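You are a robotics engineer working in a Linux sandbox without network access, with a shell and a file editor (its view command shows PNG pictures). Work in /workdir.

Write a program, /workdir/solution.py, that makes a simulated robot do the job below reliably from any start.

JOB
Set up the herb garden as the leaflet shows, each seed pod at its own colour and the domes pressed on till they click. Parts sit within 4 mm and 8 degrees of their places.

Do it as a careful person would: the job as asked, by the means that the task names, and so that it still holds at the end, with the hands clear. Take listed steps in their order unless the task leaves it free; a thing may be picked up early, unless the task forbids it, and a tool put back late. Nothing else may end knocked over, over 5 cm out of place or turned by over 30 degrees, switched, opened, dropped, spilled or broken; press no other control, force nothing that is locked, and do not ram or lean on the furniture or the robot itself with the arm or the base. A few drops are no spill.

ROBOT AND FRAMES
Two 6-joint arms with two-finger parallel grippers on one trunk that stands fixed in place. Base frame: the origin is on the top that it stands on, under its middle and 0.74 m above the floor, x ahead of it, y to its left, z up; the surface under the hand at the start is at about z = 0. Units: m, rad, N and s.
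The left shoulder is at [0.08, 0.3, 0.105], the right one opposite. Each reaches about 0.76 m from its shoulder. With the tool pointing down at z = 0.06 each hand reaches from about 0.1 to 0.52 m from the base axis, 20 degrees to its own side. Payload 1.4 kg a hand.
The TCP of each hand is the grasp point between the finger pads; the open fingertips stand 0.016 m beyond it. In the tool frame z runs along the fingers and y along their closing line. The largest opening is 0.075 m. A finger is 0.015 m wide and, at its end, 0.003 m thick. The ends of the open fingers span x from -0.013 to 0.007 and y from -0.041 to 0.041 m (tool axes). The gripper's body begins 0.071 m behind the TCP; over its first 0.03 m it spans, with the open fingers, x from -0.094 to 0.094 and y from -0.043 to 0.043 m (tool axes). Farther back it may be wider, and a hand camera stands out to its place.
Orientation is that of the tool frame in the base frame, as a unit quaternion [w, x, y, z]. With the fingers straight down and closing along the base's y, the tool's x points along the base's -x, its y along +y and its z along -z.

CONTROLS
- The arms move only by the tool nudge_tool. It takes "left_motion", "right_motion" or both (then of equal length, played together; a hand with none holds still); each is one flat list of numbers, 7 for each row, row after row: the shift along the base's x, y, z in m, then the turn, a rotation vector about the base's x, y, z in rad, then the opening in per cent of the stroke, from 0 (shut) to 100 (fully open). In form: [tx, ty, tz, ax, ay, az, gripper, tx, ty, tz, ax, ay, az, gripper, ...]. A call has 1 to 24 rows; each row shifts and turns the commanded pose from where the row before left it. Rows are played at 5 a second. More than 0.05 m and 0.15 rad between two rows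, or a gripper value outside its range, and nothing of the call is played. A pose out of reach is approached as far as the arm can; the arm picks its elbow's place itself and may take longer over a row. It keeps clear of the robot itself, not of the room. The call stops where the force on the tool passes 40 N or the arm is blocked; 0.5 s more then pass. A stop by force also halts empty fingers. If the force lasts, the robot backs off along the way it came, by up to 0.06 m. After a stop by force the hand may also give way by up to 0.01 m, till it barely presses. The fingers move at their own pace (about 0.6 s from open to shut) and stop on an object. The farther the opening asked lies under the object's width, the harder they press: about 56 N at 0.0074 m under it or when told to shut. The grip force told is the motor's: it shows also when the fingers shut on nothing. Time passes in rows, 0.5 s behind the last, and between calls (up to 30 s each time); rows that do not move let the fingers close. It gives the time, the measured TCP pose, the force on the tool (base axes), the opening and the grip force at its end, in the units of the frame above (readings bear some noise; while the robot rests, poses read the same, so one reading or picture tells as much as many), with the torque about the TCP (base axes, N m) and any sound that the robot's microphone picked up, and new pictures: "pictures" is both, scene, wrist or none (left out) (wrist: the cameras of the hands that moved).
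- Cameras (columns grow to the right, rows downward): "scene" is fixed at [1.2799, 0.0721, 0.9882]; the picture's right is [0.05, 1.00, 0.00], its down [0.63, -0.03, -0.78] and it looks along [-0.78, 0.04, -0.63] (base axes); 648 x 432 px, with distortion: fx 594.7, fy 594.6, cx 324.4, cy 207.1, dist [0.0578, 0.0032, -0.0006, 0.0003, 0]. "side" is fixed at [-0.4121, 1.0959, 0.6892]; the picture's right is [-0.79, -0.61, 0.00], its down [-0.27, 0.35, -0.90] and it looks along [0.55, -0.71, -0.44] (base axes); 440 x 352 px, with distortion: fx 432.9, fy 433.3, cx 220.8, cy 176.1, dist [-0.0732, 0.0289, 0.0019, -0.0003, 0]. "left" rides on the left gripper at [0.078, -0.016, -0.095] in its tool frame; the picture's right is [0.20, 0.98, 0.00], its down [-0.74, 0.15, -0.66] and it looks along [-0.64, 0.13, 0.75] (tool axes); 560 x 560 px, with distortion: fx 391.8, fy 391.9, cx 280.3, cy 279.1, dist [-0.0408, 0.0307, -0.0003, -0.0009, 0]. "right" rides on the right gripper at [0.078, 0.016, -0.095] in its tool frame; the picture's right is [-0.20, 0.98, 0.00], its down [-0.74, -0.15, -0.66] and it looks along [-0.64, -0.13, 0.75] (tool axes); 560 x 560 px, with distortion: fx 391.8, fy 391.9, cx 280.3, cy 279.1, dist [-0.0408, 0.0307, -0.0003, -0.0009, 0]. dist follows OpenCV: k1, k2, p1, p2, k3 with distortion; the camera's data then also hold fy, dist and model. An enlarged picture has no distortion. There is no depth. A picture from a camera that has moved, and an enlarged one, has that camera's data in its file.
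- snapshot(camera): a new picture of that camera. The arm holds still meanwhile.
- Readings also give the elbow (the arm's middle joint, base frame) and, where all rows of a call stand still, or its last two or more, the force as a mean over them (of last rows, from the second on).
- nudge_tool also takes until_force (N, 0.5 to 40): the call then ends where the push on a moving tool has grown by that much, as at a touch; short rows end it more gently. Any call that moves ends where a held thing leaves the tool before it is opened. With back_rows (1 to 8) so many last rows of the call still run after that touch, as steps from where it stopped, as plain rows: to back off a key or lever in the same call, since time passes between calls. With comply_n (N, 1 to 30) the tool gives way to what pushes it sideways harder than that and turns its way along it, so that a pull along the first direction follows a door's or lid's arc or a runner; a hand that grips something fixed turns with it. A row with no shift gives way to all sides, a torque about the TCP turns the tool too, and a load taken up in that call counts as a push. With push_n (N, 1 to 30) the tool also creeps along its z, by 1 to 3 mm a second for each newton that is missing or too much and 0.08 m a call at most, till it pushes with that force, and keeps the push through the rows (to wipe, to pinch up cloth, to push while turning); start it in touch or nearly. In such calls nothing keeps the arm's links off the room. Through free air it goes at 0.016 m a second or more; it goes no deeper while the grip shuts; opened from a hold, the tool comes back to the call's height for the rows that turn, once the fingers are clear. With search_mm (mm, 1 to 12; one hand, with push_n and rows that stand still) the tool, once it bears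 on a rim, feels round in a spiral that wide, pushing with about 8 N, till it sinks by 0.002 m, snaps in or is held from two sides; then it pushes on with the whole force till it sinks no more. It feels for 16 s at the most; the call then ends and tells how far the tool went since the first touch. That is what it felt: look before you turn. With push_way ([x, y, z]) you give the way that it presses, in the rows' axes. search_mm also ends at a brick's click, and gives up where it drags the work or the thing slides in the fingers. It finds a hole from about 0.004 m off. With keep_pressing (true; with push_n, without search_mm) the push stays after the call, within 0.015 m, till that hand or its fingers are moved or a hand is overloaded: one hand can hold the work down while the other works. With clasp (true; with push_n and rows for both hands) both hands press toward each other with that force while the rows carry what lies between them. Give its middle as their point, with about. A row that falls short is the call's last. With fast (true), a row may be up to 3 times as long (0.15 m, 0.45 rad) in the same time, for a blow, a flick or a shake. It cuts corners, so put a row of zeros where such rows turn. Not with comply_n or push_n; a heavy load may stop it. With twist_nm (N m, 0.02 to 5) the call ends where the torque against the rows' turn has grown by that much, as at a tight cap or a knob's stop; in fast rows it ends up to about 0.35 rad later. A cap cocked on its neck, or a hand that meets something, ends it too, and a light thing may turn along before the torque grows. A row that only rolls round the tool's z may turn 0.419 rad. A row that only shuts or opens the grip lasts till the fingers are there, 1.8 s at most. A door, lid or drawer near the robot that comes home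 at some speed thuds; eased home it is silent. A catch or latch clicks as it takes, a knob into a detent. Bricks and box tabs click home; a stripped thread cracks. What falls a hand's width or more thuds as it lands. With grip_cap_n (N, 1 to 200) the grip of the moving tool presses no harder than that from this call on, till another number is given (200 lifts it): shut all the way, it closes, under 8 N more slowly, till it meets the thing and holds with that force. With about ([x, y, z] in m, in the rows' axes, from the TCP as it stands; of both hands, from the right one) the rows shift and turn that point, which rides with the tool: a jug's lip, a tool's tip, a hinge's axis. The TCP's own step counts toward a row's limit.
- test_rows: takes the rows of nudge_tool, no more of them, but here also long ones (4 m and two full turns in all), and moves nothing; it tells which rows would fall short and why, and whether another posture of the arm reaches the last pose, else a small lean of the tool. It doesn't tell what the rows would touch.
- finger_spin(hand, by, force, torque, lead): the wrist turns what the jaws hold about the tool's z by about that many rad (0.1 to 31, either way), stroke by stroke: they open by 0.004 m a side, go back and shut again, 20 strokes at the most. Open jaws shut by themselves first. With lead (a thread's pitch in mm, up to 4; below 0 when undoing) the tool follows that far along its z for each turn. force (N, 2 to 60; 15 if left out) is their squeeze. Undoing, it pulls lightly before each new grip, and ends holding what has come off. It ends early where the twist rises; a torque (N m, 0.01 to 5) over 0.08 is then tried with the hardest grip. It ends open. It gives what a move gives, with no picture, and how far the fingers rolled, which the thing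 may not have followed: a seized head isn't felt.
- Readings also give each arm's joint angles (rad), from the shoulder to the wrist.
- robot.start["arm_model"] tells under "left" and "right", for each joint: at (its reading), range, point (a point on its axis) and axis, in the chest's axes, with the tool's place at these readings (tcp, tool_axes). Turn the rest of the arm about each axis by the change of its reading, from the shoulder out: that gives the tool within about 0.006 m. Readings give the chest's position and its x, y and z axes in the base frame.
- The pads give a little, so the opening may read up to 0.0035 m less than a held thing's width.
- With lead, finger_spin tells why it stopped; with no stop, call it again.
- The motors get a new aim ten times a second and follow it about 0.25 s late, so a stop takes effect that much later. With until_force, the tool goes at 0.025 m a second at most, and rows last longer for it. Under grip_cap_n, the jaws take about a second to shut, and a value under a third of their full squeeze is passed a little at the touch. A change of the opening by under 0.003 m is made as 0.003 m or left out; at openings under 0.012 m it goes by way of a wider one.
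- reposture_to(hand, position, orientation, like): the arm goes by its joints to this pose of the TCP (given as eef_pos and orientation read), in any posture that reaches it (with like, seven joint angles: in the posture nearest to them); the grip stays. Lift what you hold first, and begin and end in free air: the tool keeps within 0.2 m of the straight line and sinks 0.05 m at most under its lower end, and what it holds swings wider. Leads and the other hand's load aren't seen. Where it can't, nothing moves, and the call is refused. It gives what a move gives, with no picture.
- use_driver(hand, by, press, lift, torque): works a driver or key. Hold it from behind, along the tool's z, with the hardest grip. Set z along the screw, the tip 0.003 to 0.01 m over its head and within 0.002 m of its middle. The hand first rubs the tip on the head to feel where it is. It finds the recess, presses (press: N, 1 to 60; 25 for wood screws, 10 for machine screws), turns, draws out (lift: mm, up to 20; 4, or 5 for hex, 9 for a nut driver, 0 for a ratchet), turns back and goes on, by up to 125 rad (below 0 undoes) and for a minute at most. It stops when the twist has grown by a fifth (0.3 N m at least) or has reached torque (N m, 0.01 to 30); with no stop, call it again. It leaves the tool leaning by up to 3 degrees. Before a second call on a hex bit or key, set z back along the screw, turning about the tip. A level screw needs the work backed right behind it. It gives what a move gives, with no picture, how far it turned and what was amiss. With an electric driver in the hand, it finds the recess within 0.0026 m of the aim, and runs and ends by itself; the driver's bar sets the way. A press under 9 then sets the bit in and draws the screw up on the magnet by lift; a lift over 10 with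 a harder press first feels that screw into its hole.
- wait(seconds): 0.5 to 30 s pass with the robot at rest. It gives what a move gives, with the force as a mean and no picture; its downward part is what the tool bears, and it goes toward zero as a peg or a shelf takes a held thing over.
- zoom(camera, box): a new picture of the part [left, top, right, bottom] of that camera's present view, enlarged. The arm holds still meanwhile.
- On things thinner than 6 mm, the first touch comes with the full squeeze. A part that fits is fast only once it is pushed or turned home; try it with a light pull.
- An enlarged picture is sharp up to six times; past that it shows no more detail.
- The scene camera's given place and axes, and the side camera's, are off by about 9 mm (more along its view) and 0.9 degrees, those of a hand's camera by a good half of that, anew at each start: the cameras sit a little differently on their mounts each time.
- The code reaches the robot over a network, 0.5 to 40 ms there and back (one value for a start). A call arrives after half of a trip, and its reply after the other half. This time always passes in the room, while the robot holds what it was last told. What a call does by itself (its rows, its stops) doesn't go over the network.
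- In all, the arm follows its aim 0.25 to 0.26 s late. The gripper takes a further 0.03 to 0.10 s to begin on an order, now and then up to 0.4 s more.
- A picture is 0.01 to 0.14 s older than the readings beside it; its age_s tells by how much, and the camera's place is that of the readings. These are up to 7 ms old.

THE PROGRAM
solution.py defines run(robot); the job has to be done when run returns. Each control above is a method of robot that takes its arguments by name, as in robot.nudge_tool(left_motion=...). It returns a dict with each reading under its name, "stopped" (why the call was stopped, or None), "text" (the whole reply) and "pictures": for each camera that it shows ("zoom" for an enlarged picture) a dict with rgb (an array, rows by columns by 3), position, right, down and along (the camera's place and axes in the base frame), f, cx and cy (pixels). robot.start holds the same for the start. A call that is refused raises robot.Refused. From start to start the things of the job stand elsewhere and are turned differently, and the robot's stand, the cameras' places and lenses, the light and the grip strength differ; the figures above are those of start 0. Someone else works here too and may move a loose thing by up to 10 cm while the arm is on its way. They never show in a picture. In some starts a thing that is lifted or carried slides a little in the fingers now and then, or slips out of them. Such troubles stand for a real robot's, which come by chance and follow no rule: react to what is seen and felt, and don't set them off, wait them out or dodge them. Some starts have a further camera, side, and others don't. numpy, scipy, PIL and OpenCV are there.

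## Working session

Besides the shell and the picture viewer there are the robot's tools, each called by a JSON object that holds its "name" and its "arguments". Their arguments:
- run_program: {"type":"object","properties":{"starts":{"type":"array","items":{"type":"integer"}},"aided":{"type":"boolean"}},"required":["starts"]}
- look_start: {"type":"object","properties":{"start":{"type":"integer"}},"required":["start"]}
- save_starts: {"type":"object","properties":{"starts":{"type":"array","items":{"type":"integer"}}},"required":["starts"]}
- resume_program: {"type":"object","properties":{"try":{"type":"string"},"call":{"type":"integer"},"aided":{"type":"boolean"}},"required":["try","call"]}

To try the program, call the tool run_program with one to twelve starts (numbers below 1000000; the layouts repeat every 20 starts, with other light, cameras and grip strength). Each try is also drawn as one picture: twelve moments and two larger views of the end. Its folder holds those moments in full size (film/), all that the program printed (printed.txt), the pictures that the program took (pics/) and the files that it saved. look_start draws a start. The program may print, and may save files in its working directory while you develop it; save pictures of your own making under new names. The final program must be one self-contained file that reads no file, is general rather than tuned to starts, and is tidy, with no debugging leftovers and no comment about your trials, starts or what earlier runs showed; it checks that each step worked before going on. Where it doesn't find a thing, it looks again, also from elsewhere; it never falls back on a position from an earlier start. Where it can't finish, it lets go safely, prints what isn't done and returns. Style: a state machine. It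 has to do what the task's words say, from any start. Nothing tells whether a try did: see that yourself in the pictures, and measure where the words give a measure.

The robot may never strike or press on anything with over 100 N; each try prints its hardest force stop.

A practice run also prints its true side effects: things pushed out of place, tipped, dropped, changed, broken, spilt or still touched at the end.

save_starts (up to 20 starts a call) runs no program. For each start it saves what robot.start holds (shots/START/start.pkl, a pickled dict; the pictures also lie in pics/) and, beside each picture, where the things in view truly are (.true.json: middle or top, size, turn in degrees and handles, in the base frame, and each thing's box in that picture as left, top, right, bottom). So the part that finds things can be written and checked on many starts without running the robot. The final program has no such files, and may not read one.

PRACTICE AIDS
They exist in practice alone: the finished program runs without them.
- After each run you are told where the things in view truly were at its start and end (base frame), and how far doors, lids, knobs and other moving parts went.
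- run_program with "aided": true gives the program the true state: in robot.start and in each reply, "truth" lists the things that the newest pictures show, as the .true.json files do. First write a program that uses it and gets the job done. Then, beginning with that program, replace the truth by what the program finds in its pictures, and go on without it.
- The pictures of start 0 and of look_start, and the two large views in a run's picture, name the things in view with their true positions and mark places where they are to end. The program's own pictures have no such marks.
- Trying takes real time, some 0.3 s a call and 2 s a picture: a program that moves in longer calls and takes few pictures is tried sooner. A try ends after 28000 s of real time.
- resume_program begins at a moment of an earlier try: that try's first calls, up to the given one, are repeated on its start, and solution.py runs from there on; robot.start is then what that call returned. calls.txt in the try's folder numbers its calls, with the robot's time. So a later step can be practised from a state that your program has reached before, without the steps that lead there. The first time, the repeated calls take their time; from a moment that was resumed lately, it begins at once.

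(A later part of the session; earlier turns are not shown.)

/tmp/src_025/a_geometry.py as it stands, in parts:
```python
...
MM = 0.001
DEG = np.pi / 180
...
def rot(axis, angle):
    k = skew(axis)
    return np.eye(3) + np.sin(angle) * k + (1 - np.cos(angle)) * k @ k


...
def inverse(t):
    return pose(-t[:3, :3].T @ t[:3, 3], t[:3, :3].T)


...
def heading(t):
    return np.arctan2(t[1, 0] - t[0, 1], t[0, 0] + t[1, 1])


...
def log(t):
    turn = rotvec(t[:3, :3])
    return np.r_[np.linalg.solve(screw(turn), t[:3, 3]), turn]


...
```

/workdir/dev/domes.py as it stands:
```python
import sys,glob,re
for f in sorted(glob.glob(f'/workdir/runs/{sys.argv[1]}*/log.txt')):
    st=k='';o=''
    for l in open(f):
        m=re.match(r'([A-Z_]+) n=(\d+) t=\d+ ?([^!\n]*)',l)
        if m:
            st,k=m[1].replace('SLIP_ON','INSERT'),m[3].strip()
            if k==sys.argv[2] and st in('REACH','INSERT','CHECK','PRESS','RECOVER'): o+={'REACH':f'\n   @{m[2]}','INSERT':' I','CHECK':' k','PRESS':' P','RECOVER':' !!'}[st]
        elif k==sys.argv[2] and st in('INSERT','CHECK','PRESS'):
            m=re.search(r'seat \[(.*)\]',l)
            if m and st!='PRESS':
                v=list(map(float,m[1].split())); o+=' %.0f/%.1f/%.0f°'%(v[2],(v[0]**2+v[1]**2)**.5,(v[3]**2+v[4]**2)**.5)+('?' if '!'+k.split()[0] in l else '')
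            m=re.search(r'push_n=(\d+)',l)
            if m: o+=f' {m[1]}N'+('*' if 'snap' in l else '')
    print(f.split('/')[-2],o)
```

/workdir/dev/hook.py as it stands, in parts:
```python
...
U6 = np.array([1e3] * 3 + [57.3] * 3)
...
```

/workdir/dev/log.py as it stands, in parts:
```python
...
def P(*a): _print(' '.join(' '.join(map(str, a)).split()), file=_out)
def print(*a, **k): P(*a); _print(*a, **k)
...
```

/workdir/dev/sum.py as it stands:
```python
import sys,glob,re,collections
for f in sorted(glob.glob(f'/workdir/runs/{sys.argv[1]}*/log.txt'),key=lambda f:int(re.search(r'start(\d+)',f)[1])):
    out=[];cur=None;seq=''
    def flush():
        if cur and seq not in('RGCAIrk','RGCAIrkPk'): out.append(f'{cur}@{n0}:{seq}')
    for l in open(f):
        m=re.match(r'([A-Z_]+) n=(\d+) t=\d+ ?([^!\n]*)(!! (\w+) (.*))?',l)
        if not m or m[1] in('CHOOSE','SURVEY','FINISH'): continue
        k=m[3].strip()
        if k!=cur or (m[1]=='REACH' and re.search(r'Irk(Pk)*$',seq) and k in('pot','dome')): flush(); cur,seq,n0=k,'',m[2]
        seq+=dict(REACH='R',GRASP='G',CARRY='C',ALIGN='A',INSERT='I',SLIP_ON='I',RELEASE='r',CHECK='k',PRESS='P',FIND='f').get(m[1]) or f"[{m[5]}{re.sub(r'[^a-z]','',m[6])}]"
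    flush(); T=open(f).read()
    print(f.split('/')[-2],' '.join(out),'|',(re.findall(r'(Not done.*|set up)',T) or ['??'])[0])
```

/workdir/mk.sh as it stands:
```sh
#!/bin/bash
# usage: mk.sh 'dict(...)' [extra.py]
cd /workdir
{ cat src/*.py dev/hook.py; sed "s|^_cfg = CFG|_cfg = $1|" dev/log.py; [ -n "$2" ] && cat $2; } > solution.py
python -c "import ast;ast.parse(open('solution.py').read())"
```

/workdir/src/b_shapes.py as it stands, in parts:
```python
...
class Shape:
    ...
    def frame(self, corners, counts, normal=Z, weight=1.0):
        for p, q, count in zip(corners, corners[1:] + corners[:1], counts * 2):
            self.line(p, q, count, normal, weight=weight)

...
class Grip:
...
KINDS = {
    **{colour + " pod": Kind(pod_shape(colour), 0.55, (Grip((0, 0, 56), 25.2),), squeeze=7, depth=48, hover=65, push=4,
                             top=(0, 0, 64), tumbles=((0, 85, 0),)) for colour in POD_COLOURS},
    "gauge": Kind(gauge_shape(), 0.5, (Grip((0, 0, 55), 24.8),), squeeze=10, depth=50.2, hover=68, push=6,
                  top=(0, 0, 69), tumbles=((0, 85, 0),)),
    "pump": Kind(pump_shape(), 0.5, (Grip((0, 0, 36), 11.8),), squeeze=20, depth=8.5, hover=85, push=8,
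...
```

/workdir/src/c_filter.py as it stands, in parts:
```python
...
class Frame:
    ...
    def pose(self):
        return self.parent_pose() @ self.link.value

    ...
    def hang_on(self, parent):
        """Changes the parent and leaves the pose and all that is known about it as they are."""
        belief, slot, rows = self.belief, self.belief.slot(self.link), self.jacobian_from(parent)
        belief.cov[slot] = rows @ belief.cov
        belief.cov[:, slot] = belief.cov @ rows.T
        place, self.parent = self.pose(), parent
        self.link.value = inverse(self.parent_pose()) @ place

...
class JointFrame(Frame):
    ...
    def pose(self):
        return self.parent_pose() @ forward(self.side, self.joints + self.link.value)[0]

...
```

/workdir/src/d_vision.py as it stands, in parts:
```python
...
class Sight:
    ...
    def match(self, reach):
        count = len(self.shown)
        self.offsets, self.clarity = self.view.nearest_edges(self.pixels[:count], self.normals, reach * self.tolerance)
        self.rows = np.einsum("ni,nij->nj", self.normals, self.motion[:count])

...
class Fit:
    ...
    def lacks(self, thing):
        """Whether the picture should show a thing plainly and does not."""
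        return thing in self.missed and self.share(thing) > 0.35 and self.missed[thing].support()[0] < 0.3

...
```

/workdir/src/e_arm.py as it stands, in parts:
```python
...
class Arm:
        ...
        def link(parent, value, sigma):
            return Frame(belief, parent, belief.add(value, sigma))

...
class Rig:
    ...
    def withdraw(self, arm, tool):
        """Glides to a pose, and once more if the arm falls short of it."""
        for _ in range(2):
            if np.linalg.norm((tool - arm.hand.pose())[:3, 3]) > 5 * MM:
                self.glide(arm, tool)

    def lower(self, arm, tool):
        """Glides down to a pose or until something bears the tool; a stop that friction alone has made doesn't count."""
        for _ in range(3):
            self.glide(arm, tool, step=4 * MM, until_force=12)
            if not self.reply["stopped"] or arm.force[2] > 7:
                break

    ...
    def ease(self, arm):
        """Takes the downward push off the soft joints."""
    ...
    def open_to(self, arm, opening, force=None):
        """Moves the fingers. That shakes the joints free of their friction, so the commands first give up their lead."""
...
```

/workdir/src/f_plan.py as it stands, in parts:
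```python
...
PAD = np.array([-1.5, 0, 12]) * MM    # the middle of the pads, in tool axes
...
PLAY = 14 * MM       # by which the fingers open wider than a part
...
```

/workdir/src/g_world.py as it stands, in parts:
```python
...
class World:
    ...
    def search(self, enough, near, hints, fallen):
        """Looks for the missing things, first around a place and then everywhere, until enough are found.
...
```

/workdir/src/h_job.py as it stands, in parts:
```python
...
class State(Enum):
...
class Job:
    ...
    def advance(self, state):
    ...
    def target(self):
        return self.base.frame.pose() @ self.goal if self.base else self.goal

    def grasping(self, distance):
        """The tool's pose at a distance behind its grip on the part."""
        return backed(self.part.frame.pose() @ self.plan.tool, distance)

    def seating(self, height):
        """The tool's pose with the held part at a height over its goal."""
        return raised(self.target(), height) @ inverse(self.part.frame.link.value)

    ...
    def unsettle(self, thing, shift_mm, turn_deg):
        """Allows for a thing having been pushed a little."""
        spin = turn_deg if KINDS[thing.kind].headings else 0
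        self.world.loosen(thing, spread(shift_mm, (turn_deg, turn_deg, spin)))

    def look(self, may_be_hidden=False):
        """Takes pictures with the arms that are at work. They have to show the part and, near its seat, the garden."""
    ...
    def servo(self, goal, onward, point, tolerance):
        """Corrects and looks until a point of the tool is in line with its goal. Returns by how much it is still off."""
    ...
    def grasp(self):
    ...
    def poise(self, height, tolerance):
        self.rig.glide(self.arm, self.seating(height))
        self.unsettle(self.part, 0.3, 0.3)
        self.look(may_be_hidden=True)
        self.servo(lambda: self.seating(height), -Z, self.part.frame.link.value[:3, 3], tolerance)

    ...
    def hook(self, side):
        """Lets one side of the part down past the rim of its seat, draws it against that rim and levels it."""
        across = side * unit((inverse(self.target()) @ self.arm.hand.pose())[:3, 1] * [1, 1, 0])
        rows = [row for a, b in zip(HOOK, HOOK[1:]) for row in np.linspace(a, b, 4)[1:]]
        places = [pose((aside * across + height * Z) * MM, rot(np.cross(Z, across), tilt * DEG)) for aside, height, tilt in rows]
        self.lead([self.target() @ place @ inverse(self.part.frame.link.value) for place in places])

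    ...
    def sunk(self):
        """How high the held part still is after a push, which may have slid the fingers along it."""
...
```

```bash
cd /workdir; python dev/sum.py 031; python dev/domes.py 031 dome; python dev/domes.py 031 lamp; python dev/domes.py 031 post; grep real runs/031*/log.txt
```

```text
031_start101 post@632:RGCAIrkRGCAIrk lamp@697:RGCAIrkRGCAIrkPk | set up
031_start104 pump@35:R[Unseenpump]fRGCAIrk yellow pod@346:RGCA[Unseenpot]CAIrk pot@381:fk post@658:RGCAIrkRGCAIrk lamp@725:RGCAIrkRGCAIrkPk | set up
031_start108 purple pod@308:RG[Slipped]fRGCAIrk post@645:RGCAIrkRGCAIrk lamp@702:RGCAIrkRGCAIrkPk | set up
031_start112 dome@538:RGCAIrkP[Unseendome]fff | Not done: dome, post, lamp
031_start114 dome@413:RGCAIrkPkPkPk post@762:RGCAIrkRGCAIrk lamp@827:RGCAIrkRGCAIrkPk | set up
031_start116 dome@376:RGCAIrkPkPkPk post@695:RGCAIrkRGCAIrk lamp@759:RGCAIrkRGCAIrkPk | set up
031_start101 
   @397 I 2/0.6/0° 4N -0/0.9/1° k 1/0.2/1° P 10N 16N* k
   @450 I 5/0.6/1° 4N 0/0.2/1° k 1/1.7/1° P 10N 16N 21N* k
   @503 I 8/1.2/1° 11/3.0/2° 15/1.1/0° 8/1.2/1° 10/1.7/2° 16/0.8/0° 8/1.2/2° 10/1.6/1° 17/1.3/0° 6/1.4/1° 4N 6/1.4/1° k 3/2.2/1° P 10N 16N 21N* k
   @581 I 1/0.7/0° 4N 1/0.7/1° k 2/0.2/0° P 10N 16N* k
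031_start104 
   @456 I 6/1.0/5° 4N -1/3.1/5° k 0/0.8/2° P 10N 16N* k
   @503 I 3/0.4/0° 4N 0/1.4/1° k 1/0.6/1° P 10N 16N* k
   @544 I 1/0.6/1° 4N 0/1.9/1° k 1/0.4/1° P 10N 16N* k
   @593 I 10/2.9/1° 10/2.4/1° 18/1.4/0° 4/0.7/1° 4N 1/1.0/1° k 1/0.1/1° P 10N 16N* k
031_start108 
   @433 I 2/0.5/0° 4N 1/0.9/0° k 1/0.4/1° P 10N* k
   @482 I 9/0.8/1° 10/1.9/2° 17/0.8/0° 3/0.6/0° 4N 2/0.9/1° k 2/0.2/0° P 10N 16N* k
   @542 I 8/2.0/3° 10/2.5/2° 16/1.3/6° 17/0.6/0° 2/0.4/0° 4N 1/1.5/1° k 1/0.5/1° P 10N 16N* k
   @598 I 3/0.0/1° 4N 1/0.9/1° k 2/0.7/0° P 10N 16N* k
031_start112 
   @379 I 9/0.7/2° 12/0.5/1° 16/0.7/0° 8/0.1/1° 9/0.3/1° 17/1.1/1° 10/0.9/3° 10/2.5/1° 16/1.2/0° 8/0.6/1° 4N 8/0.6/2° k 7/1.4/3° P 10N 16N* k
   @451 I 2/0.7/0° 4N 0/1.2/1° k 1/0.5/1° P 10N 16N* k
   @493 I 6/0.8/1° 4N 0/1.9/2° k 1/0.4/2° P 10N 16N* k
   @538 I 10/0.8/2° 10/0.3/1° 17/0.4/0° 10/0.7/3° 10/0.7/0° 15/0.3/0° 8/0.6/2° 9/0.4/1° 16/1.2/0° 11/0.5/1° 4N 11/0.5/1° k 12/2.2/9° P !!
031_start114 
   @413 I 9/0.9/6° 10/2.3/2° 17/1.6/0° 16/0.4/0° 8/1.4/0° 15/0.8/1° 10/2.3/0° 9/4.1/1° 17/2.2/0° 16/0.9/0° 10/0.6/1° 4N 11/0.9/1° k 10/1.6/8° P 10N 16N 21N 26N k 5/1.5/15° P 10N 16N 21N 26N k 5/1.2/14° P 10N 16N 21N 26N k 5/1.2/14°
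   @538 I 4/0.9/1° 4N -0/0.5/1° k 0/1.0/1° P 10N* k
   @585 I 5/0.9/1° 4N 0/1.6/1° k 1/0.5/1° P 10N 16N* k
   @633 I 3/0.6/0° 4N 1/0.6/1° k 2/0.1/1° P 10N 16N* k
   @685 I 11/3.0/1° 12/2.9/1° 14/1.5/0° 17/0.9/0° 5/1.0/0° 4N 1/1.0/1° k 2/0.2/0° P 10N 16N 21N* k
031_start116 
   @376 I 9/0.4/1° 10/0.4/2° 17/1.0/0° 9/0.6/1° 12/1.9/1° 17/0.3/0° 9/0.4/2° 11/1.2/2° 17/0.8/0° 8/1.3/1° 4N 8/1.3/1° k 9/0.6/8° P 10N 16N 21N 26N k 6/1.2/10° P 10N 16N 21N 26N k 6/0.9/9° P 10N 16N 21N 26N* k
   @494 I 8/0.8/5° 4N -0/0.8/4° k 1/1.4/3° P 10N 16N 21N* k
   @539 I 10/2.6/0° 10/1.5/2° 17/1.9/1° 17/0.3/0° 8/0.9/1° 9/0.9/2° 15/0.7/0° 10/3.4/0° 15/4.1/1° 17/2.0/0° 17/0.6/0° 4/1.3/0° 4N -1/1.8/1° k 1/0.4/1° P 10N 16N* k
   @624 I 10/2.8/2° 11/2.9/1° 16/2.2/1° 18/0.4/0° 1/0.8/0° 4N 0/1.5/1° k 1/0.3/1° P 10N 16N 21N* k
031_start101 
   @697 I 5N k 1/1.5/0°
   @720 I 4/0.2/1° 3/0.7/0° 6N 2/0.4/3° 2/0.8/2° k 2/0.8/2° 2/0.3/2° P 10N k 2/1.0/2°
031_start104 
   @725 I 5N k 1/1.1/0°
   @748 I 2/0.7/0° 2/0.3/0° 6N 1/0.4/2° 2/0.7/2° k 2/0.9/2° 2/1.0/2° P 10N k 2/1.0/2°
031_start108 
   @702 I 5N k 1/0.6/0°
   @731 I 2/0.5/0° 3/0.5/0° 6N 1/0.7/2° 1/0.7/2° k 1/0.8/3° 1/0.4/2° P 10N k 1/0.9/2°
031_start112 
031_start114 
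   @827 I 5N k 0/2.3/0°
   @850 I 2/0.1/0° 2/0.2/0° 6N 0/1.3/3° 1/1.2/3° k 1/1.0/3° 1/0.7/3° P 10N k 1/0.5/2°
031_start116 
   @759 I 5N k 0/1.1/0°
   @782 I 2/0.9/1° 2/0.5/0° 6N -1/1.4/3° -0/1.7/2° k 0/1.5/2° -0/1.4/2° P 10N k -0/1.2/3°
031_start101 
   @632 I 5N k 1/3.1/1°
   @658 I 3/1.3/0° 10N 1/7.1/3° k -0/7.9/3° -0/3.0/2°
031_start104 
   @658 I 5N k 1/3.9/1°
   @684 I 14/4.1/2° 10N 1/9.9/4° k 1/9.2/4° 1/3.8/3°
031_start108 
   @645 I 5N k 2/1.1/1°
   @671 I 3/0.4/0° 10N 0/6.6/3° k -1/3.2/0°
031_start112 
031_start114 
   @762 I 5N k 2/2.1/0°
   @787 I 11/1.8/1° 10N 1/6.7/3° k -1/4.6/0°
031_start116 
   @695 I 5N k 1/4.0/1°
   @722 I 7/1.1/1° 10N 1/8.5/3° k -1/3.9/0°
runs/031_start101/log.txt:real 2291
runs/031_start104/log.txt:real 2244
runs/031_start108/log.txt:real 2247
runs/031_start112/log.txt:real 2402
runs/031_start114/log.txt:real 2650
runs/031_start116/log.txt:real 2553
```

```bash
cd /workdir && f(){ awk -v n=$2 '$1=="REACH" && $2=="n="n{p=1} p&&/^(SLIP_ON|CHECK|PRESS|RECOVER)/{q=1;print $1} p&&q&&/^[@#]/{print} p&&/^(CHOOSE|FIND)/{exit}' runs/031_start$1/log.txt | sed 's/tank:[^ ]* //; s/!! stopped in row \([0-9]*\).* F/stop\1 F/' | cut -c1-130; }; echo 112; f 112 538; echo 114; f 114 413 | head -36; echo 116; f 116 376 | head -26
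```

```text
112
SLIP_ON
#564 until_=12 F [ 0 -1 5] w 45.8 g 8 z 115.4
@565 dome:78/8 hand [-1.5 -0.3 1.6 0.5 1.8 -0.4] seat [ 0.8 -0.2 9.5 -1.2 -1.4 0. ]
@568 dome:80/8 hand [-1.5 -0.3 1.4 0.7 1.7 -0.5] seat [ 0.2 0.2 9.6 -0.8 0.4 0.1]
@572 dome:84/9 hand [-1.5 -0.3 1.3 0.9 1.5 -0.6] seat [-0. -0.4 16.9 -0.2 0.2 -0. ]
#575 until_=12 F [ 0 -2 4] w 45.6 g 8 z 113.7
@576 dome:80/7 hand [-0.3 -0.2 -0.7 -0.5 -0.6 -0.2] seat [ 0.7 -0.2 9.8 2.7 -1.9 0.1]
@578 dome:70/8 hand [-0.4 -0.1 -0.5 -0.2 -0.5 -0.3] seat [ 0.7 0.1 10.5 -0.3 -0.1 0.3]
@582 dome:74/9 hand [-0.4 -0.1 -0.5 -0.1 -0.6 -0.3] seat [ 0.3 -0. 15.4 -0.3 0.3 0.1]
#585 until_=12 F [-3 -5 3] w 45.6 g 7 z 111.2
@586 dome:73/8 hand [-0.3 0.3 -2.1 0.7 -1.2 -0.5] seat [ 0.6 -0. 8.5 -0.9 -1.4 -0.2]
@588 dome:74/8 hand [-0.1 0.5 -2.5 1.1 -1.5 -0.6] seat [ 0.4 -0. 9. -0.6 0.4 -0.4]
@592 dome:65/8 hand [-0. 0.5 -2.5 1.2 -1.6 -0.6] seat [-0. -1.2 16.3 -0.3 0.3 -0.4]
#595 until_=12 F [ 0 -1 6] w 45.6 g 8 z 112.6
@596 dome:74/8 hand [-0. 0.7 -2.7 1.4 -1.4 -0.7] seat [ 0.2 0.5 10.6 1.1 -0.2 0.1]
#597 push_n=4 F [3 2 9] w 45.6 g 8 z 112.4
@598 dome:75/8 hand [-0. 0.7 -2.9 1.3 -1.2 -0.7] seat [ 0.1 0.5 10.7 1.4 0.2 0.1]
CHECK
@603 dome:63/10 hand [ 0.9 -2.4 24. -6.5 -7.3 0.9] seat [-2. -0.9 11.8 8.7 -1.1 0.1]
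PRESS
#610 grip_c=10 F [0 0 0] w 0.0 g 4 z 168.4
@611 dome:32/10 hand [ 18. -2.7 52.4 -35.3 2.7 -93.5] seat [-1.3 -0.7 11. 8.9 -1. 0.1]
@614 !dome:24/10 hand [ 13.5 -3.7 41.4 -35.4 4.3 -93.7] seat [-1.3 -0.7 11. 8.8 -0.8 0.1]
RECOVER
114
SLIP_ON
#446 until_=12 F [3 0 8] w 45.8 g 8 z 110.5
@447 dome:78/7 hand [ 1.6 -1. -0.5 -1.8 -4.4 0.3] seat [ 0. -0.9 8.6 -5.4 -3.5 -0.1]
@450 dome:73/9 hand [ 1.6 -1. -0.9 -1.7 -4.2 0.3] seat [ 1.8 1.4 10.4 1.7 -0.7 -0.9]
@452 dome:74/9 hand [ 1.6 -1. -0.9 -1.7 -4.2 0.3] seat [ 0.8 1.4 16.6 0.1 -0.4 -0.3]
@454 dome:74/9 hand [ 1.6 -1. -1. -1.7 -4.2 0.3] seat [-0. 0.4 16.2 0. 0.2 0.3]
#457 until_=12 F [0 2 7] w 45.8 g 8 z 109.6
@458 dome:79/9 hand [ 1.7 -0.9 -1.4 -1.5 -4. 0.3] seat [ 0.8 -1.2 7.7 0.2 0.4 -0.3]
@461 dome:78/9 hand [ 1.7 -0.9 -1.7 -1.4 -3.9 0.3] seat [-0.1 -0.8 14.7 0.6 -0. 0.5]
#464 until_=12 F [ 2 -1 13] w 46.2 g 10 z 110.2
@465 dome:77/8 hand [ 0.5 -0.6 -2.9 -2.1 -4.3 0.3] seat [-1.1 2. 10.2 0.3 0.1 -0. ]
@468 dome:82/9 hand [ 0.2 -0.4 -2.5 -2. -4.3 0.3] seat [ 4. -0.9 9.3 1.3 -0. -0.2]
@473 dome:81/10 hand [ 0.1 -0.4 -2.3 -2. -4.5 0.3] seat [ 2.1 0.8 16.8 0. -0.4 0.1]
@475 dome:82/9 hand [ 0.1 -0.4 -2.3 -2. -4.6 0.3] seat [ 0.3 0.8 16.1 0.1 0.1 -0.1]
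#478 until_=12 F [0 1 8] w 45.8 g 8 z 110.6
@479 dome:77/9 hand [ 0.5 -0.3 -2.9 -0.6 -4.8 0.3] seat [-0.2 0.6 10.3 -1.1 0.2 0.1]
#480 push_n=4 F [1 2 8] w 45.8 g 8 z 110.6
@481 dome:85/9 hand [ 0.5 0. -3.1 0.2 -4.8 0.2] seat [-0.5 0.8 10.6 -1.1 0.9 0.1]
CHECK
@486 dome:71/10 hand [ 3.4 4.7 35.7 -8.4 -10.1 0.3] seat [ 0.1 1.6 9.7 -3.2 -7.2 0.1]
PRESS
#491 grip_c=10 F [0 0 1] w 0.0 g 14 z 172.7
@492 dome:66/10 hand [ 13.5 0.9 58.2 -7.9 1.3 -12.1] seat [ 0.1 1.6 9.6 -3.4 -7.5 0.1]
@494 dome:67/10 hand [ 12. 0.9 42.9 -8.2 0.3 -11.9] seat [ 0.2 1.5 9.3 -3.7 -7.5 0.1]
#495 until_=12 F [2 0 2] w 0.0 g 15 z 149.4
#496 push_n=10 F [ 2 1 11] w 0.0 g 14 z 139.5
#497 push_n=16 F [ 0 1 18] w 0.0 g 14 z 139.0
#498 push_n=21 F [-1 2 22] w 0.0 g 14 z 138.6
#499 push_n=26 F [-2 1 27] w 0.0 g 15 z 134.4
CHECK
@504 dome:85/7 hand [ 13.9 -0.3 59.2 -14.9 2.9 -11.3] seat [ 1.4 -0.4 4.7 -3. -14.2 0.3]
PRESS
#507 grip_c=10 F [-1 0 0] w 0.0 g 14 z 162.8
@508 dome:83/8 hand [ 14.3 3.2 53.5 -14.8 -0. -11.3] seat [ 1.4 -0.2 5.1 -2.5 -14.2 0.4]
@511 dome:85/8 hand [ 11.9 2. 41.7 -14.8 0.6 -11.6] seat [ 1.3 -0.1 5.2 -2.3 -14.2 0.4]
#512 until_=12 F [4 0 2] w 0.0 g 14 z 142.8
116
SLIP_ON
#405 until_=12 F [0 2 7] w 45.4 g 10 z 111.6
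@406 dome:85/8 hand [-1.5 -0.1 1.2 0.2 -0.2 0.1] seat [ 0.4 -0.1 9.2 -1.2 0.7 -0.1]
@409 dome:81/9 hand [-1.5 -0.1 1.5 0.4 -0.2 0.1] seat [ 0.4 0.1 10.2 1.8 -0.6 0.2]
@412 dome:82/9 hand [-1.6 -0. 1.6 0.6 -0. 0.1] seat [ 0.9 0.5 16.6 0.3 0.2 -0.1]
#415 until_=12 F [-4 0 7] w 45.4 g 10 z 111.0
@416 dome:84/8 hand [-1.7 0.1 1.2 0.3 -0.1 0.1] seat [ 0.3 -0.5 8.6 -0.7 -0.6 -0.3]
@419 dome:84/9 hand [-1.8 0.2 1.4 0.2 -0. 0.1] seat [-0.5 1.8 12.1 0.6 0.3 0.2]
@422 dome:88/9 hand [-1.8 0.2 1.3 0.1 0.1 0.1] seat [ 0.3 0. 17. 0.2 -0.1 0.3]
#425 until_=12 F [-1 2 9] w 45.5 g 10 z 110.4
@426 dome:83/8 hand [-1.5 -0. 0.1 0.5 -0.7 0.1] seat [ 0.4 -0. 9. -1.4 0.8 -0.1]
@429 dome:81/9 hand [-1.7 0. 0.4 0.9 -0.4 0.1] seat [-0.1 1.2 10.9 2. 0.1 -0. ]
@433 dome:84/9 hand [-1.7 0.1 0.5 1.2 -0.3 0. ] seat [ 0.4 -0.7 16.9 0.2 0.2 0.1]
#436 until_=12 F [-1 -1 7] w 45.4 g 9 z 110.1
@437 dome:80/9 hand [-1.8 0.3 0.3 1. -0.3 0.1] seat [ 0.6 -1.2 8.1 -0.5 -0.6 -0.2]
#438 push_n=4 F [ 0 -1 8] w 45.4 g 9 z 109.9
@439 dome:79/9 hand [-1.8 0.3 0.3 0.9 -0.4 0.1] seat [ 0.6 -1.2 8.1 -0.8 -0.8 -0.3]
CHECK
@443 dome:75/10 hand [-2. -3.1 36.2 -6.1 -3.7 0.4] seat [-0.6 0.1 8.6 -1.1 -7.7 -0.2]
PRESS
#448 grip_c=10 F [-1 0 -1] w 0.0 g 2 z 170.0
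@449 dome:77/10 hand [ 15.7 1.3 57.1 -9.5 3.3 -10.1] seat [-0.4 -0.1 8.6 -1.1 -8.1 -0.2]
@451 dome:76/10 hand [ 12.1 1.8 40.9 -9.6 2.8 -10.1] seat [-0.4 -0. 8.6 -1. -8.2 -0.2]
#452 until_=12 F [4 0 2] w 0.0 g 2 z 146.6
#453 push_n=10 F [ 3 1 12] w 0.0 g 2 z 139.6
#454 push_n=16 F [ 0 2 18] w 0.0 g 2 z 138.9
```

```bash
cd /workdir && cat > /tmp/g.py <<'E'
import re,glob,collections,numpy as np
W=collections.defaultdict(list)
for f in sorted(glob.glob('runs/03[01]*/log.txt')+glob.glob('runs/029*/log.txt')):
    st=k=''
    for l in open(f):
        m=re.match(r'([A-Z_]+) n=(\d+) t=\d+ ?([^!\n]*)',l)
        if m: st,k=m[1],m[3].strip().split(' ')[-1]
        m=re.search(r'w ([\d.]+) g (\d+)',l)
        if m and st in('GRASP',): W[k].append((int(m[2]),float(m[1])))
for k,v in W.items():
    d=collections.defaultdict(list)
    for g,w in v: d[g].append(w)
    print(k,' '.join(f'{g}:{np.median(w):.1f}' for g,w in sorted(d.items())))
for f in sorted(glob.glob('runs/031*/log.txt')):
    st=k='';o=''
    for l in open(f):
        m=re.match(r'([A-Z_]+) n=(\d+) t=\d+ ?([^!\n]*)',l)
        if m:
            st,k=m[1],m[3].strip()
            if st=='SLIP_ON': o+=' |'
        if l.startswith('plan'): plan=l.split(); 
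        m=re.search(r'until.*w ([\d.]+) g (\d+)',l)
        if m and st=='SLIP_ON': o+=(f' [{plan[1][0]} t{plan[5]} {plan[7]}]' if o.endswith('|') else '')+f' {m[1]}/{m[2]}'
    print(f[9:17],o)
E
python /tmp/g.py
```

```text
pump 20:11.0 23:11.1 24:10.9 25:10.9 26:11.0
deck 35:9.8 36:9.7 37:9.9 40:9.7 42:9.7
gauge 11:24.3 12:24.1 13:24.0 14:24.2
pot 4:40.7 5:40.9 6:41.0 7:40.3 8:40.0 9:39.9 10:40.2 11:39.9
pod 0:3.8 4:23.2 6:23.1 7:23.2 8:22.7 9:22.8 10:22.8 11:22.6
dome 5:47.5 6:47.5 7:47.3 8:45.8 9:45.8 10:45.5 11:45.4
post 21:23.5 22:23.5 23:23.6 25:23.5
lamp 33:27.6 34:27.5 35:27.6 36:27.6 38:27.7 39:27.6
start101  | [l t5 -75>-15] 45.6/10 | [l t10 -60>-44] 47.1/7 | [l t14 -75>-44] 45.2/11 45.2/11 45.2/11 45.2/12 | [r t14 -60>60] 47.5/6
start104  | [l t10 -58>1] 46.9/9 | [l t10 -58>-44] 47.4/6 | [l t19 -58>-45] 47.4/6 | [r t19 -58>60] 47.7/6 47.5/5
start108  | [l t10 -60>19] 47.3/8 | [l t10 -75>-56] 45.6/11 45.8/8 | [l t19 -75>-55] 46.4/8 46.2/6 | [r t14 -75>49] 45.8/8
start112  | [l t5 -75>-5] 46.1/8 45.6/6 46.3/11 45.8/7 | [l t10 -60>-50] 47.5/5 | [l t14 -75>-50] 45.3/10 | [r t15 15>55] 45.8/8 45.6/8 45.6/7 45.6/8
start114  | [l t5 -75>-2] 45.8/8 45.8/8 46.2/10 45.8/8 | [l t12 -61>-32] 45.6/10 | [l t10 -60>-62] 47.5/6 | [l t15 -61>-47] 47.7/5 | [r t14 -76>58] 45.8/8 45.8/7
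start116  | [l t5 -75>-3] 45.4/10 45.4/10 45.5/10 45.4/9 | [l t10 -60>-48] 46.9/9 | [l t14 -76>-48] 45.4/10 45.4/10 45.5/10 45.4/10 | [r t19 -76>57] 45.7/7 45.7/7
```

```bash
cd /workdir && for s in 18 3 15 7 10; do echo -n "$s: "; awk '/grip_c=[36] /{printf "\n   %s ", $2} /^#.* w /{for(i=1;i<=NF;i++) if($i=="w"){w=$(i+1);g=$(i+3)}; if($2 ~ /grip_c=[36]$/) printf "%s/%s ->", w,g} /^TRIAL/{printf " %s:%s(%s/%s)", substr($2,1,1),$4,w,g}' runs/030_start$s/log.txt; echo; done; grep -h "grip_c=7" runs/031*/log.txt | awk '{for(i=1;i<=NF;i++) if($i=="w"){w=$(i+1);g=$(i+3)}; if(w>38&&w<43) printf "%s/%s ",w,g}'
```

```text
18: 
   grip_c=3 46.3/3 -> p:10.1(46.5/3) h:5.3(46.5/3) p:2.7(46.3/3) h:5.7(46.3/3) p:6.5(46.3/2) h:5.9(46.3/2) p:5.5(46.5/3) h:8.0(46.3/3)
   grip_c=6 46.0/8 -> p:3.0(46.0/8)
3: 
   grip_c=3 45.8/7 -> p:7.8(45.8/7) h:2.1(45.8/7) p:9.8(46.5/7) h:4.4(46.5/6) p:2.3(46.5/6) h:7.7(46.5/6) p:3.5(46.5/6)
   grip_c=3 46.0/6 -> h:4.0(46.0/7)
   grip_c=6 45.8/7 -> p:4.6(45.8/7) h:2.0(45.8/8) p:0.2(45.8/8) h:3.0(45.8/7) p:10.5(45.8/8) h:2.2(45.8/7) p:9.5(45.8/8) h:2.4(45.8/8)
15: 
   grip_c=3 46.2/3 -> p:2.5(46.2/3) h:1.6(46.2/2) p:8.1(46.2/2) h:4.5(46.2/2) p:4.6(46.2/3) h:4.8(46.2/2) p:9.7(46.2/2) h:8.8(46.2/3)
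   grip_c=6 45.6/6 -> p:3.4(45.6/6) h:9.5(45.6/7) p:9.1(45.6/6) h:8.8(45.9/6) p:9.4(45.9/7) h:0.7(45.6/6) p:2.4(45.6/7) h:0.7(45.6/6)
7: 
   grip_c=3 45.8/7 -> p:4.0(45.8/7)
   grip_c=6 45.8/7 -> p:4.9(45.8/7) h:2.1(45.8/7) p:2.6(45.8/7) h:1.9(45.8/7) p:10.4(45.8/7) h:0.5(45.8/7) p:3.1(45.8/7) h:4.6(45.8/7)
10: 
   grip_c=3 45.8/6 -> p:4.1(45.8/6) h:0.7(45.8/6) p:4.3(45.8/6) h:1.1(45.8/6) p:4.4(45.8/6) h:1.3(45.8/6) p:4.4(45.8/6) h:1.2(45.8/6)
   grip_c=6 45.4/8 -> p:8.9(45.4/8) h:9.5(45.4/8)
39.9/11 40.7/4 40.3/10 41.0/6 40.6/4 39.8/10 40.2/8 38.7/8 39.9/9 39.9/9 40.9/5 40.9/6 39.9/9 39.7/9 39.9/8 40.1/10 40.7/5 40.3/7 40.7/4 40.3/10 40.0/8 40.0/8 40.2/9 41.0/5 
```

```bash
cd /workdir && cat > dev/x8.py <<'E'


def extra(job):
    s = job.steps
    job.steps = [s[0], s[2], s[4], s[6], s[12], s[14]]
    state = State.SURVEY
    order = (15, 0) if int(abs(job.rig.arms[0].joints).sum() * 1e3) % 2 else (0, 15)
    for dome, phase in zip((s[12], s[14]), order):
        KINDS['dome'].squeeze = 3; KINDS['dome'].grips = (Grip((0, 0, 9), 48, tuple(range(phase, 360, 30))),)
        while not (state is State.SLIP_ON and job.step is dome):
            P(state.name, job.rig.robot.n); state = job.advance(state)
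            if state is State.DONE: break
        if state is State.DONE: break
        arm, rig, part, goal = job.arm, job.rig, job.part, job.goal
        gone = False
        for cap in (2, 7):
            rig.open_to(arm, 0, cap)
            for rep, yaw, name in itertools.product(range(2), (0, 15), ('plain', 'hook')):
                job.goal = goal @ pose(rotation=rot(Z, yaw * DEG)); l0 = part.frame.link.value
                job.poise(17 * MM, 0.9 * MM)
                fit = job.look(True)
                if fit.lacks(job.base): P('POT GONE'); gone = True; break
                e = log(inverse(job.target()) @ part.frame.pose()) * U6
                if name == 'hook': job.hook((-1) ** rep)
                rig.lower(arm, job.seating(4 * MM))
                h = job.sunk() * 1e3; d = log(inverse(l0) @ part.frame.link.value) * U6
                P('TRIAL', name, 'phase', phase, 'cap', cap, 'yaw', '%.0f' % (heading(inverse(job.base.frame.pose()) @ part.frame.pose()) / DEG % 30), 'h %.1f' % h, 'Fz %.0f' % arm.force[2], 'w %.1f' % (arm.width * 1e3), 'g %.0f' % rig.reply[arm.name + '_grip_force'], 'e %.1f' % np.hypot(*e[:2]), 'slide %.1f %.1f' % (np.linalg.norm(d[:3]), np.linalg.norm(d[3:])))
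                rig.ease(arm)
                off = log(inverse(job.grasping(0)) @ arm.hand.pose())
                if h < 6 and (np.linalg.norm(off[:3]) > 4.5 * MM or np.linalg.norm(off[3:]) > 7 * DEG):
                    arm.held = None; part.frame.hang_on(job.base.frame); job.unsettle(part, 1, 1.5)
                    rig.open_to(arm, job.plan.grip.width * MM + PLAY); job.look(True)
                    job.servo(lambda: job.grasping(0), job.grasping(0)[:3, 2], PAD, 2 * MM)
                    KINDS['dome'].squeeze = cap; job.grasp()
                rig.withdraw(arm, job.seating(19 * MM)); job.unsettle(part, 1, 1.5)
            if gone: break
        state = State.SLIP_ON
        state = job.advance(state)
    while state is not State.DONE:
        P(state.name, job.rig.robot.n); state = job.advance(state)
    return True
E
./mk.sh "dict(draw=1,save=(),limit=8)" dev/x8.py
```

```text
(no output)
```

{"name": "run_program", "arguments": {"starts": [112,114,116,101,108]}}

```text
start 112: the program ran to its end; ended at 724 s after 531 calls; force stops 0; side effects: none; picture: runs/032_start112/film.png
truly, at the start (base frame, m): herb garden tank middle [0.325, 0.159, 0.053], turned -95.0 degrees; water pump middle [0.463, -0.06, 0.043], turned -90.0 degrees; growing deck middle [0.337, 0.376, 0.03], turned 1.0 degrees; water gauge middle [0.463, -0.15, 0.039], turned -90.0 degrees; net pot middle [0.385, -0.042, 0.033], turned -90.0 degrees; basil seed pod middle [0.309, -0.166, 0.036], turned -90.0 degrees; net pot middle [0.385, -0.104, 0.033], turned -90.0 degrees; thyme seed pod middle [0.309, -0.042, 0.036], turned -90.0 degrees; net pot middle [0.385, -0.166, 0.033], turned -90.0 degrees; dill seed pod middle [0.309, -0.228, 0.036], turned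 -90.0 degrees; net pot middle [0.385, -0.228, 0.033], turned -90.0 degrees; chive seed pod middle [0.309, -0.104, 0.036], turned -90.0 degrees; lamp post middle [0.463, -0.228, 0.077], turned -90.0 degrees; grow lamp middle [0.334, 0.511, 0.033], turned -179.0 degrees; pod dome middle [0.235, -0.042, 0.037], turned -90.0 degrees; pod dome middle [0.235, -0.104, 0.037], turned -90.0 degrees
truly, at the end (base frame, m): herb garden tank middle [0.325, 0.159, 0.053], turned -95.0 degrees; water pump middle [0.463, -0.06, 0.043], turned -90.0 degrees; growing deck middle [0.311, 0.16, 0.08], turned -95.0 degrees; water gauge middle [0.463, -0.15, 0.039], turned -90.0 degrees; net pot middle [0.303, 0.257, 0.059], turned -27.0 degrees; basil seed pod middle [0.309, -0.166, 0.036], turned -90.0 degrees; net pot middle [0.293, 0.129, 0.059], turned -69.0 degrees; thyme seed pod middle [0.309, -0.042, 0.036], turned -90.0 degrees; net pot middle [0.385, -0.166, 0.033], turned -90.0 degrees; dill seed pod middle [0.309, -0.228, 0.036], turned -90.0 degrees; net pot middle [0.385, -0.228, 0.033], turned -90.0 degrees; chive seed pod middle [0.309, -0.104, 0.036], turned -90.0 degrees; lamp post middle [0.463, -0.228, 0.077], turned -90.0 degrees; grow lamp middle [0.334, 0.511, 0.033], turned -179.0 degrees; pod dome middle [0.303, 0.257, 0.097], turned -33.0 degrees; pod dome middle [0.293, 0.129, 0.097], turned -6.0 degrees
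The herb garden is set up.

start 114: the program ran to its end; ended at 1064 s after 756 calls; force stops 0; side effects: none; picture: runs/032_start114/film.png
truly, at the start (base frame, m): herb garden tank middle [0.346, 0.149, 0.053], turned -92.0 degrees; water pump middle [0.463, -0.06, 0.043], turned -90.0 degrees; growing deck middle [0.324, 0.36, 0.03], turned 0.0 degrees; water gauge middle [0.463, -0.15, 0.039], turned -90.0 degrees; net pot middle [0.385, -0.042, 0.033], turned -90.0 degrees; basil seed pod middle [0.309, -0.166, 0.036], turned -90.0 degrees; net pot middle [0.385, -0.104, 0.033], turned -90.0 degrees; thyme seed pod middle [0.309, -0.042, 0.036], turned -90.0 degrees; net pot middle [0.385, -0.166, 0.033], turned -90.0 degrees; dill seed pod middle [0.309, -0.228, 0.036], turned -90.0 degrees; net pot middle [0.385, -0.228, 0.033], turned -90.0 degrees; chive seed pod middle [0.309, -0.104, 0.036], turned -90.0 degrees; lamp post middle [0.463, -0.228, 0.077], turned -90.0 degrees; grow lamp middle [0.325, 0.494, 0.033], turned 180.0 degrees; pod dome middle [0.235, -0.042, 0.037], turned -90.0 degrees; pod dome middle [0.235, -0.104, 0.037], turned -90.0 degrees
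truly, at the end (base frame, m): herb garden tank middle [0.346, 0.149, 0.053], turned -92.0 degrees; water pump middle [0.463, -0.06, 0.043], turned -90.0 degrees; growing deck middle [0.332, 0.148, 0.08], turned -92.0 degrees; water gauge middle [0.463, -0.15, 0.039], turned -90.0 degrees; net pot middle [0.318, 0.244, 0.059], turned -3.0 degrees; basil seed pod middle [0.309, -0.166, 0.036], turned -90.0 degrees; net pot middle [0.315, 0.116, 0.059], turned -78.0 degrees; thyme seed pod middle [0.309, -0.042, 0.036], turned -90.0 degrees; net pot middle [0.385, -0.166, 0.033], turned -90.0 degrees; dill seed pod middle [0.309, -0.228, 0.036], turned -90.0 degrees; net pot middle [0.385, -0.228, 0.033], turned -90.0 degrees; chive seed pod middle [0.309, -0.104, 0.036], turned -90.0 degrees; lamp post middle [0.463, -0.228, 0.077], turned -90.0 degrees; grow lamp middle [0.325, 0.494, 0.033], turned 180.0 degrees; pod dome middle [0.318, 0.244, 0.097], turned -16.0 degrees; pod dome middle [0.315, 0.116, 0.097], turned -1.0 degrees
The herb garden is set up.

start 116: the program ran to its end; ended at 807 s after 582 calls; force stops 0; side effects: none; picture: runs/032_start116/film.png
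truly, at the start (base frame, m): herb garden tank middle [0.346, 0.17, 0.053], turned -93.0 degrees; water pump middle [0.463, -0.06, 0.043], turned -90.0 degrees; growing deck middle [0.337, 0.384, 0.03], turned 1.0 degrees; water gauge middle [0.463, -0.15, 0.039], turned -90.0 degrees; net pot middle [0.385, -0.042, 0.033], turned -90.0 degrees; basil seed pod middle [0.309, -0.166, 0.036], turned -90.0 degrees; net pot middle [0.385, -0.104, 0.033], turned -90.0 degrees; thyme seed pod middle [0.309, -0.042, 0.036], turned -90.0 degrees; net pot middle [0.385, -0.166, 0.033], turned -90.0 degrees; dill seed pod middle [0.309, -0.228, 0.036], turned -90.0 degrees; net pot middle [0.385, -0.228, 0.033], turned -90.0 degrees; chive seed pod middle [0.309, -0.104, 0.036], turned -90.0 degrees; lamp post middle [0.463, -0.228, 0.077], turned -90.0 degrees; grow lamp middle [0.334, 0.519, 0.033], turned -179.0 degrees; pod dome middle [0.235, -0.042, 0.037], turned -90.0 degrees; pod dome middle [0.235, -0.104, 0.037], turned -90.0 degrees
truly, at the end (base frame, m): herb garden tank middle [0.346, 0.17, 0.053], turned -93.0 degrees; water pump middle [0.463, -0.06, 0.043], turned -90.0 degrees; growing deck middle [0.331, 0.17, 0.08], turned -93.0 degrees; water gauge middle [0.463, -0.15, 0.039], turned -90.0 degrees; net pot middle [0.321, 0.266, 0.059], turned -31.0 degrees; basil seed pod middle [0.309, -0.166, 0.036], turned -90.0 degrees; net pot middle [0.314, 0.138, 0.059], turned -88.0 degrees; thyme seed pod middle [0.309, -0.042, 0.036], turned -90.0 degrees; net pot middle [0.385, -0.166, 0.033], turned -90.0 degrees; dill seed pod middle [0.309, -0.228, 0.036], turned -90.0 degrees; net pot middle [0.385, -0.228, 0.033], turned -90.0 degrees; chive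 seed pod middle [0.309, -0.104, 0.036], turned -90.0 degrees; lamp post middle [0.463, -0.228, 0.077], turned -90.0 degrees; grow lamp middle [0.334, 0.519, 0.033], turned -179.0 degrees; pod dome middle [0.321, 0.266, 0.097], turned -2.0 degrees; pod dome middle [0.314, 0.138, 0.097], turned -43.0 degrees
The herb garden is set up.

start 101: the program ran to its end; ended at 977 s after 697 calls; force stops 0; side effects: none; picture: runs/032_start101/film.png
truly, at the start (base frame, m): herb garden tank middle [0.324, 0.176, 0.053], turned -89.0 degrees; water pump middle [0.463, -0.06, 0.043], turned -90.0 degrees; growing deck middle [0.318, 0.411, 0.03], turned 1.0 degrees; water gauge middle [0.463, -0.15, 0.039], turned -90.0 degrees; net pot middle [0.385, -0.042, 0.033], turned -90.0 degrees; basil seed pod middle [0.309, -0.166, 0.036], turned -90.0 degrees; net pot middle [0.385, -0.104, 0.033], turned -90.0 degrees; thyme seed pod middle [0.309, -0.042, 0.036], turned -90.0 degrees; net pot middle [0.385, -0.166, 0.033], turned -90.0 degrees; dill seed pod middle [0.309, -0.228, 0.036], turned -90.0 degrees; net pot middle [0.385, -0.228, 0.033], turned -90.0 degrees; chive seed pod middle [0.309, -0.104, 0.036], turned -90.0 degrees; lamp post middle [0.463, -0.228, 0.077], turned -90.0 degrees; grow lamp middle [0.316, 0.545, 0.033], turned -179.0 degrees; pod dome middle [0.235, -0.042, 0.037], turned -90.0 degrees; pod dome middle [0.235, -0.104, 0.037], turned -90.0 degrees
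truly, at the end (base frame, m): herb garden tank middle [0.324, 0.176, 0.053], turned -89.0 degrees; water pump middle [0.463, -0.06, 0.043], turned -90.0 degrees; growing deck middle [0.31, 0.175, 0.08], turned -89.0 degrees; water gauge middle [0.463, -0.15, 0.039], turned -90.0 degrees; net pot middle [0.292, 0.269, 0.059], turned -19.0 degrees; basil seed pod middle [0.309, -0.166, 0.036], turned -90.0 degrees; net pot middle [0.293, 0.141, 0.059], turned -59.0 degrees; thyme seed pod middle [0.309, -0.042, 0.036], turned -90.0 degrees; net pot middle [0.385, -0.166, 0.033], turned -90.0 degrees; dill seed pod middle [0.309, -0.228, 0.036], turned -90.0 degrees; net pot middle [0.385, -0.228, 0.033], turned -90.0 degrees; chive seed pod middle [0.309, -0.104, 0.036], turned -90.0 degrees; lamp post middle [0.463, -0.228, 0.077], turned -90.0 degrees; grow lamp middle [0.316, 0.545, 0.033], turned -179.0 degrees; pod dome middle [0.292, 0.269, 0.097], turned 2.0 degrees; pod dome middle [0.293, 0.141, 0.097], turned -30.0 degrees
The herb garden is set up.

start 108: the program ran to its end; ended at 838 s after 607 calls; force stops 0; side effects: none; picture: runs/032_start108/film.png
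truly, at the start (base frame, m): herb garden tank middle [0.34, 0.167, 0.053], turned -99.0 degrees; water pump middle [0.463, -0.06, 0.043], turned -90.0 degrees; growing deck middle [0.306, 0.405, 0.03], turned -3.0 degrees; water gauge middle [0.463, -0.15, 0.039], turned -90.0 degrees; net pot middle [0.385, -0.042, 0.033], turned -90.0 degrees; basil seed pod middle [0.309, -0.166, 0.036], turned -90.0 degrees; net pot middle [0.385, -0.104, 0.033], turned -90.0 degrees; thyme seed pod middle [0.309, -0.042, 0.036], turned -90.0 degrees; net pot middle [0.385, -0.166, 0.033], turned -90.0 degrees; dill seed pod middle [0.309, -0.228, 0.036], turned -90.0 degrees; net pot middle [0.385, -0.228, 0.033], turned -90.0 degrees; chive seed pod middle [0.309, -0.104, 0.036], turned -90.0 degrees; lamp post middle [0.463, -0.228, 0.077], turned -90.0 degrees; grow lamp middle [0.313, 0.539, 0.033], turned 177.0 degrees; pod dome middle [0.235, -0.042, 0.037], turned -90.0 degrees; pod dome middle [0.235, -0.104, 0.037], turned -90.0 degrees
truly, at the end (base frame, m): herb garden tank middle [0.34, 0.167, 0.053], turned -99.0 degrees; water pump middle [0.463, -0.06, 0.043], turned -90.0 degrees; growing deck middle [0.326, 0.168, 0.08], turned -99.0 degrees; water gauge middle [0.463, -0.15, 0.039], turned -90.0 degrees; net pot middle [0.324, 0.265, 0.059], turned -33.0 degrees; basil seed pod middle [0.309, -0.166, 0.036], turned -90.0 degrees; net pot middle [0.305, 0.138, 0.059], turned -80.0 degrees; thyme seed pod middle [0.309, -0.042, 0.036], turned -90.0 degrees; net pot middle [0.385, -0.166, 0.033], turned -90.0 degrees; dill seed pod middle [0.309, -0.228, 0.036], turned -90.0 degrees; net pot middle [0.385, -0.228, 0.033], turned -90.0 degrees; chive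 seed pod middle [0.309, -0.104, 0.036], turned -90.0 degrees; lamp post middle [0.463, -0.228, 0.077], turned -90.0 degrees; grow lamp middle [0.313, 0.539, 0.033], turned 177.0 degrees; pod dome middle [0.324, 0.265, 0.097], turned -9.0 degrees; pod dome middle [0.305, 0.138, 0.097], turned -54.0 degrees
The herb garden is set up.
```

```bash
cd /workdir; cat > dev/tr8.py <<'E'
import re,glob,sys,collections
for f in sorted(glob.glob(f'/workdir/runs/{sys.argv[1]}*/log.txt')):
    key=None
    for l in open(f):
        if l.startswith('TRIAL'):
            v=l.split(); k=(v[3],v[5])
            if k!=key: print(f'\n{f.split("/")[-2][-3:]} ph{v[3]:>2} cap{v[5]} w{v[13]} g{v[15]}:',end=''); key=k
            bad=float(v[9])>7.5 or float(v[19])>2.2
            print(f" {v[1][0]}{int(v[7]):02d}:{float(v[9]):2.0f}{'X' if bad else ' '}{'s' if float(v[19])>1.5 else ' '}",end='')
        elif 'POT GONE' in l or 'RECOVER' in l: print(' ',l.split()[0],end='')
print()
E
python dev/tr8.py 032
```

```text
101 ph15 cap2 w46.0 g6: p30: 8Xs h30: 8Xs p15: 6Xs h15: 4   p00: 8Xs h00: 4   p15: 5   h15: 4  
101 ph15 cap7 w45.6 g9: p00:11Xs h00:11Xs p15: 3   h15: 4   p30: 9X  h30:10X  p15: 8X  h15: 4  
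101 ph 0 cap2 w47.1 g6: p30: 7   h30: 4   p15: 9X  h15: 2Xs p00: 2Xs h30: 8Xs p15: 9Xs h15: 7Xs
101 ph 0 cap7 w47.5 g6: p30: 9X  h00: 5   p15: 9Xs h15: 9X  p00: 4   h30: 9X  p15: 8X  h15: 9X 
108 ph15 cap2 w46.0 g6: p00: 3   h00: 1   p15: 5   h15: 4   p30: 3   h00: 1   p15: 4   h15: 7  
108 ph15 cap7 w46.2 g5: p30: 9X  h00: 3   p15: 6   h15:11X  p00:13X  h30: 3   p15: 8X  h15:-0Xs
108 ph 0 cap2 w47.5 g6: p30: 3   h30: 8X  p15:12X  h15: 3   p30: 1   h30: 3   p15: 4   h15: 4  
108 ph 0 cap7 w47.5 g5: p00: 7   h30: 8X  p15: 9X  h15: 3   p30: 1   h00: 6   p15: 2   h15: 4  
112 ph 0 cap2 w47.4 g5: p30: 8Xs h00: 8Xs p15: 8Xs h15: 8X  p30: 9X  h30: 8X  p15: 4   h15: 8Xs
112 ph 0 cap7 w47.4 g5: p30: 4   h30: 7   p15: 4   h15: 8   p30: 9X  h30:12Xs p15: 8X  h15: 2  
112 ph15 cap2 w45.8 g6: p00: 3   h30: 2   p15: 7Xs h15: 5   p30: 4   h29: 6   p15: 3   h15: 6  
112 ph15 cap7 w45.6 g8: p30: 9Xs h30: 8Xs  POT  RECOVER
114 ph 0 cap2 w47.5 g6: p00: 5Xs h00: 2   p15: 8X  h15: 8X  p00: 4   h29: 9Xs p15: 8X  h15: 8X 
114 ph 0 cap7 w48.5 g3: p30: 5 s h30: 2 s p15: 8Xs h15: 8X  p30: 3   h00: 4   p15: 8X  h15: 5  
114 ph15 cap2 w46.2 g4: p30: 3   h30: 3   p15: 5   h15: 2   p30: 5   h00: 4Xs p15: 6Xs h15: 2  
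114 ph15 cap7 w46.2 g6: p00: 7   h00:10Xs p15: 8 s h15: 4   p00: 3   h00: 8   p15: 8X  h15: 6  
116 ph15 cap2 w45.8 g5: p30: 4   h30: 8X  p15: 2   h15: 8Xs p30: 3   h30: 4   p15: 4   h15: 5  
116 ph15 cap7 w46.1 g6: p00: 8Xs h00: 5Xs p15:14X  h15: 6   p00: 8Xs h00: 5   p15: 3   h15: 4  
116 ph 0 cap2 w47.4 g6: p00: 8X  h30: 4   p15: 8Xs h15: 3   p30: 5 s h30: 5   p15: 4 s h15: 3  
116 ph 0 cap7 w47.4 g5: p00: 3   h29: 3   p15: 9X  h15: 7Xs  POT
```

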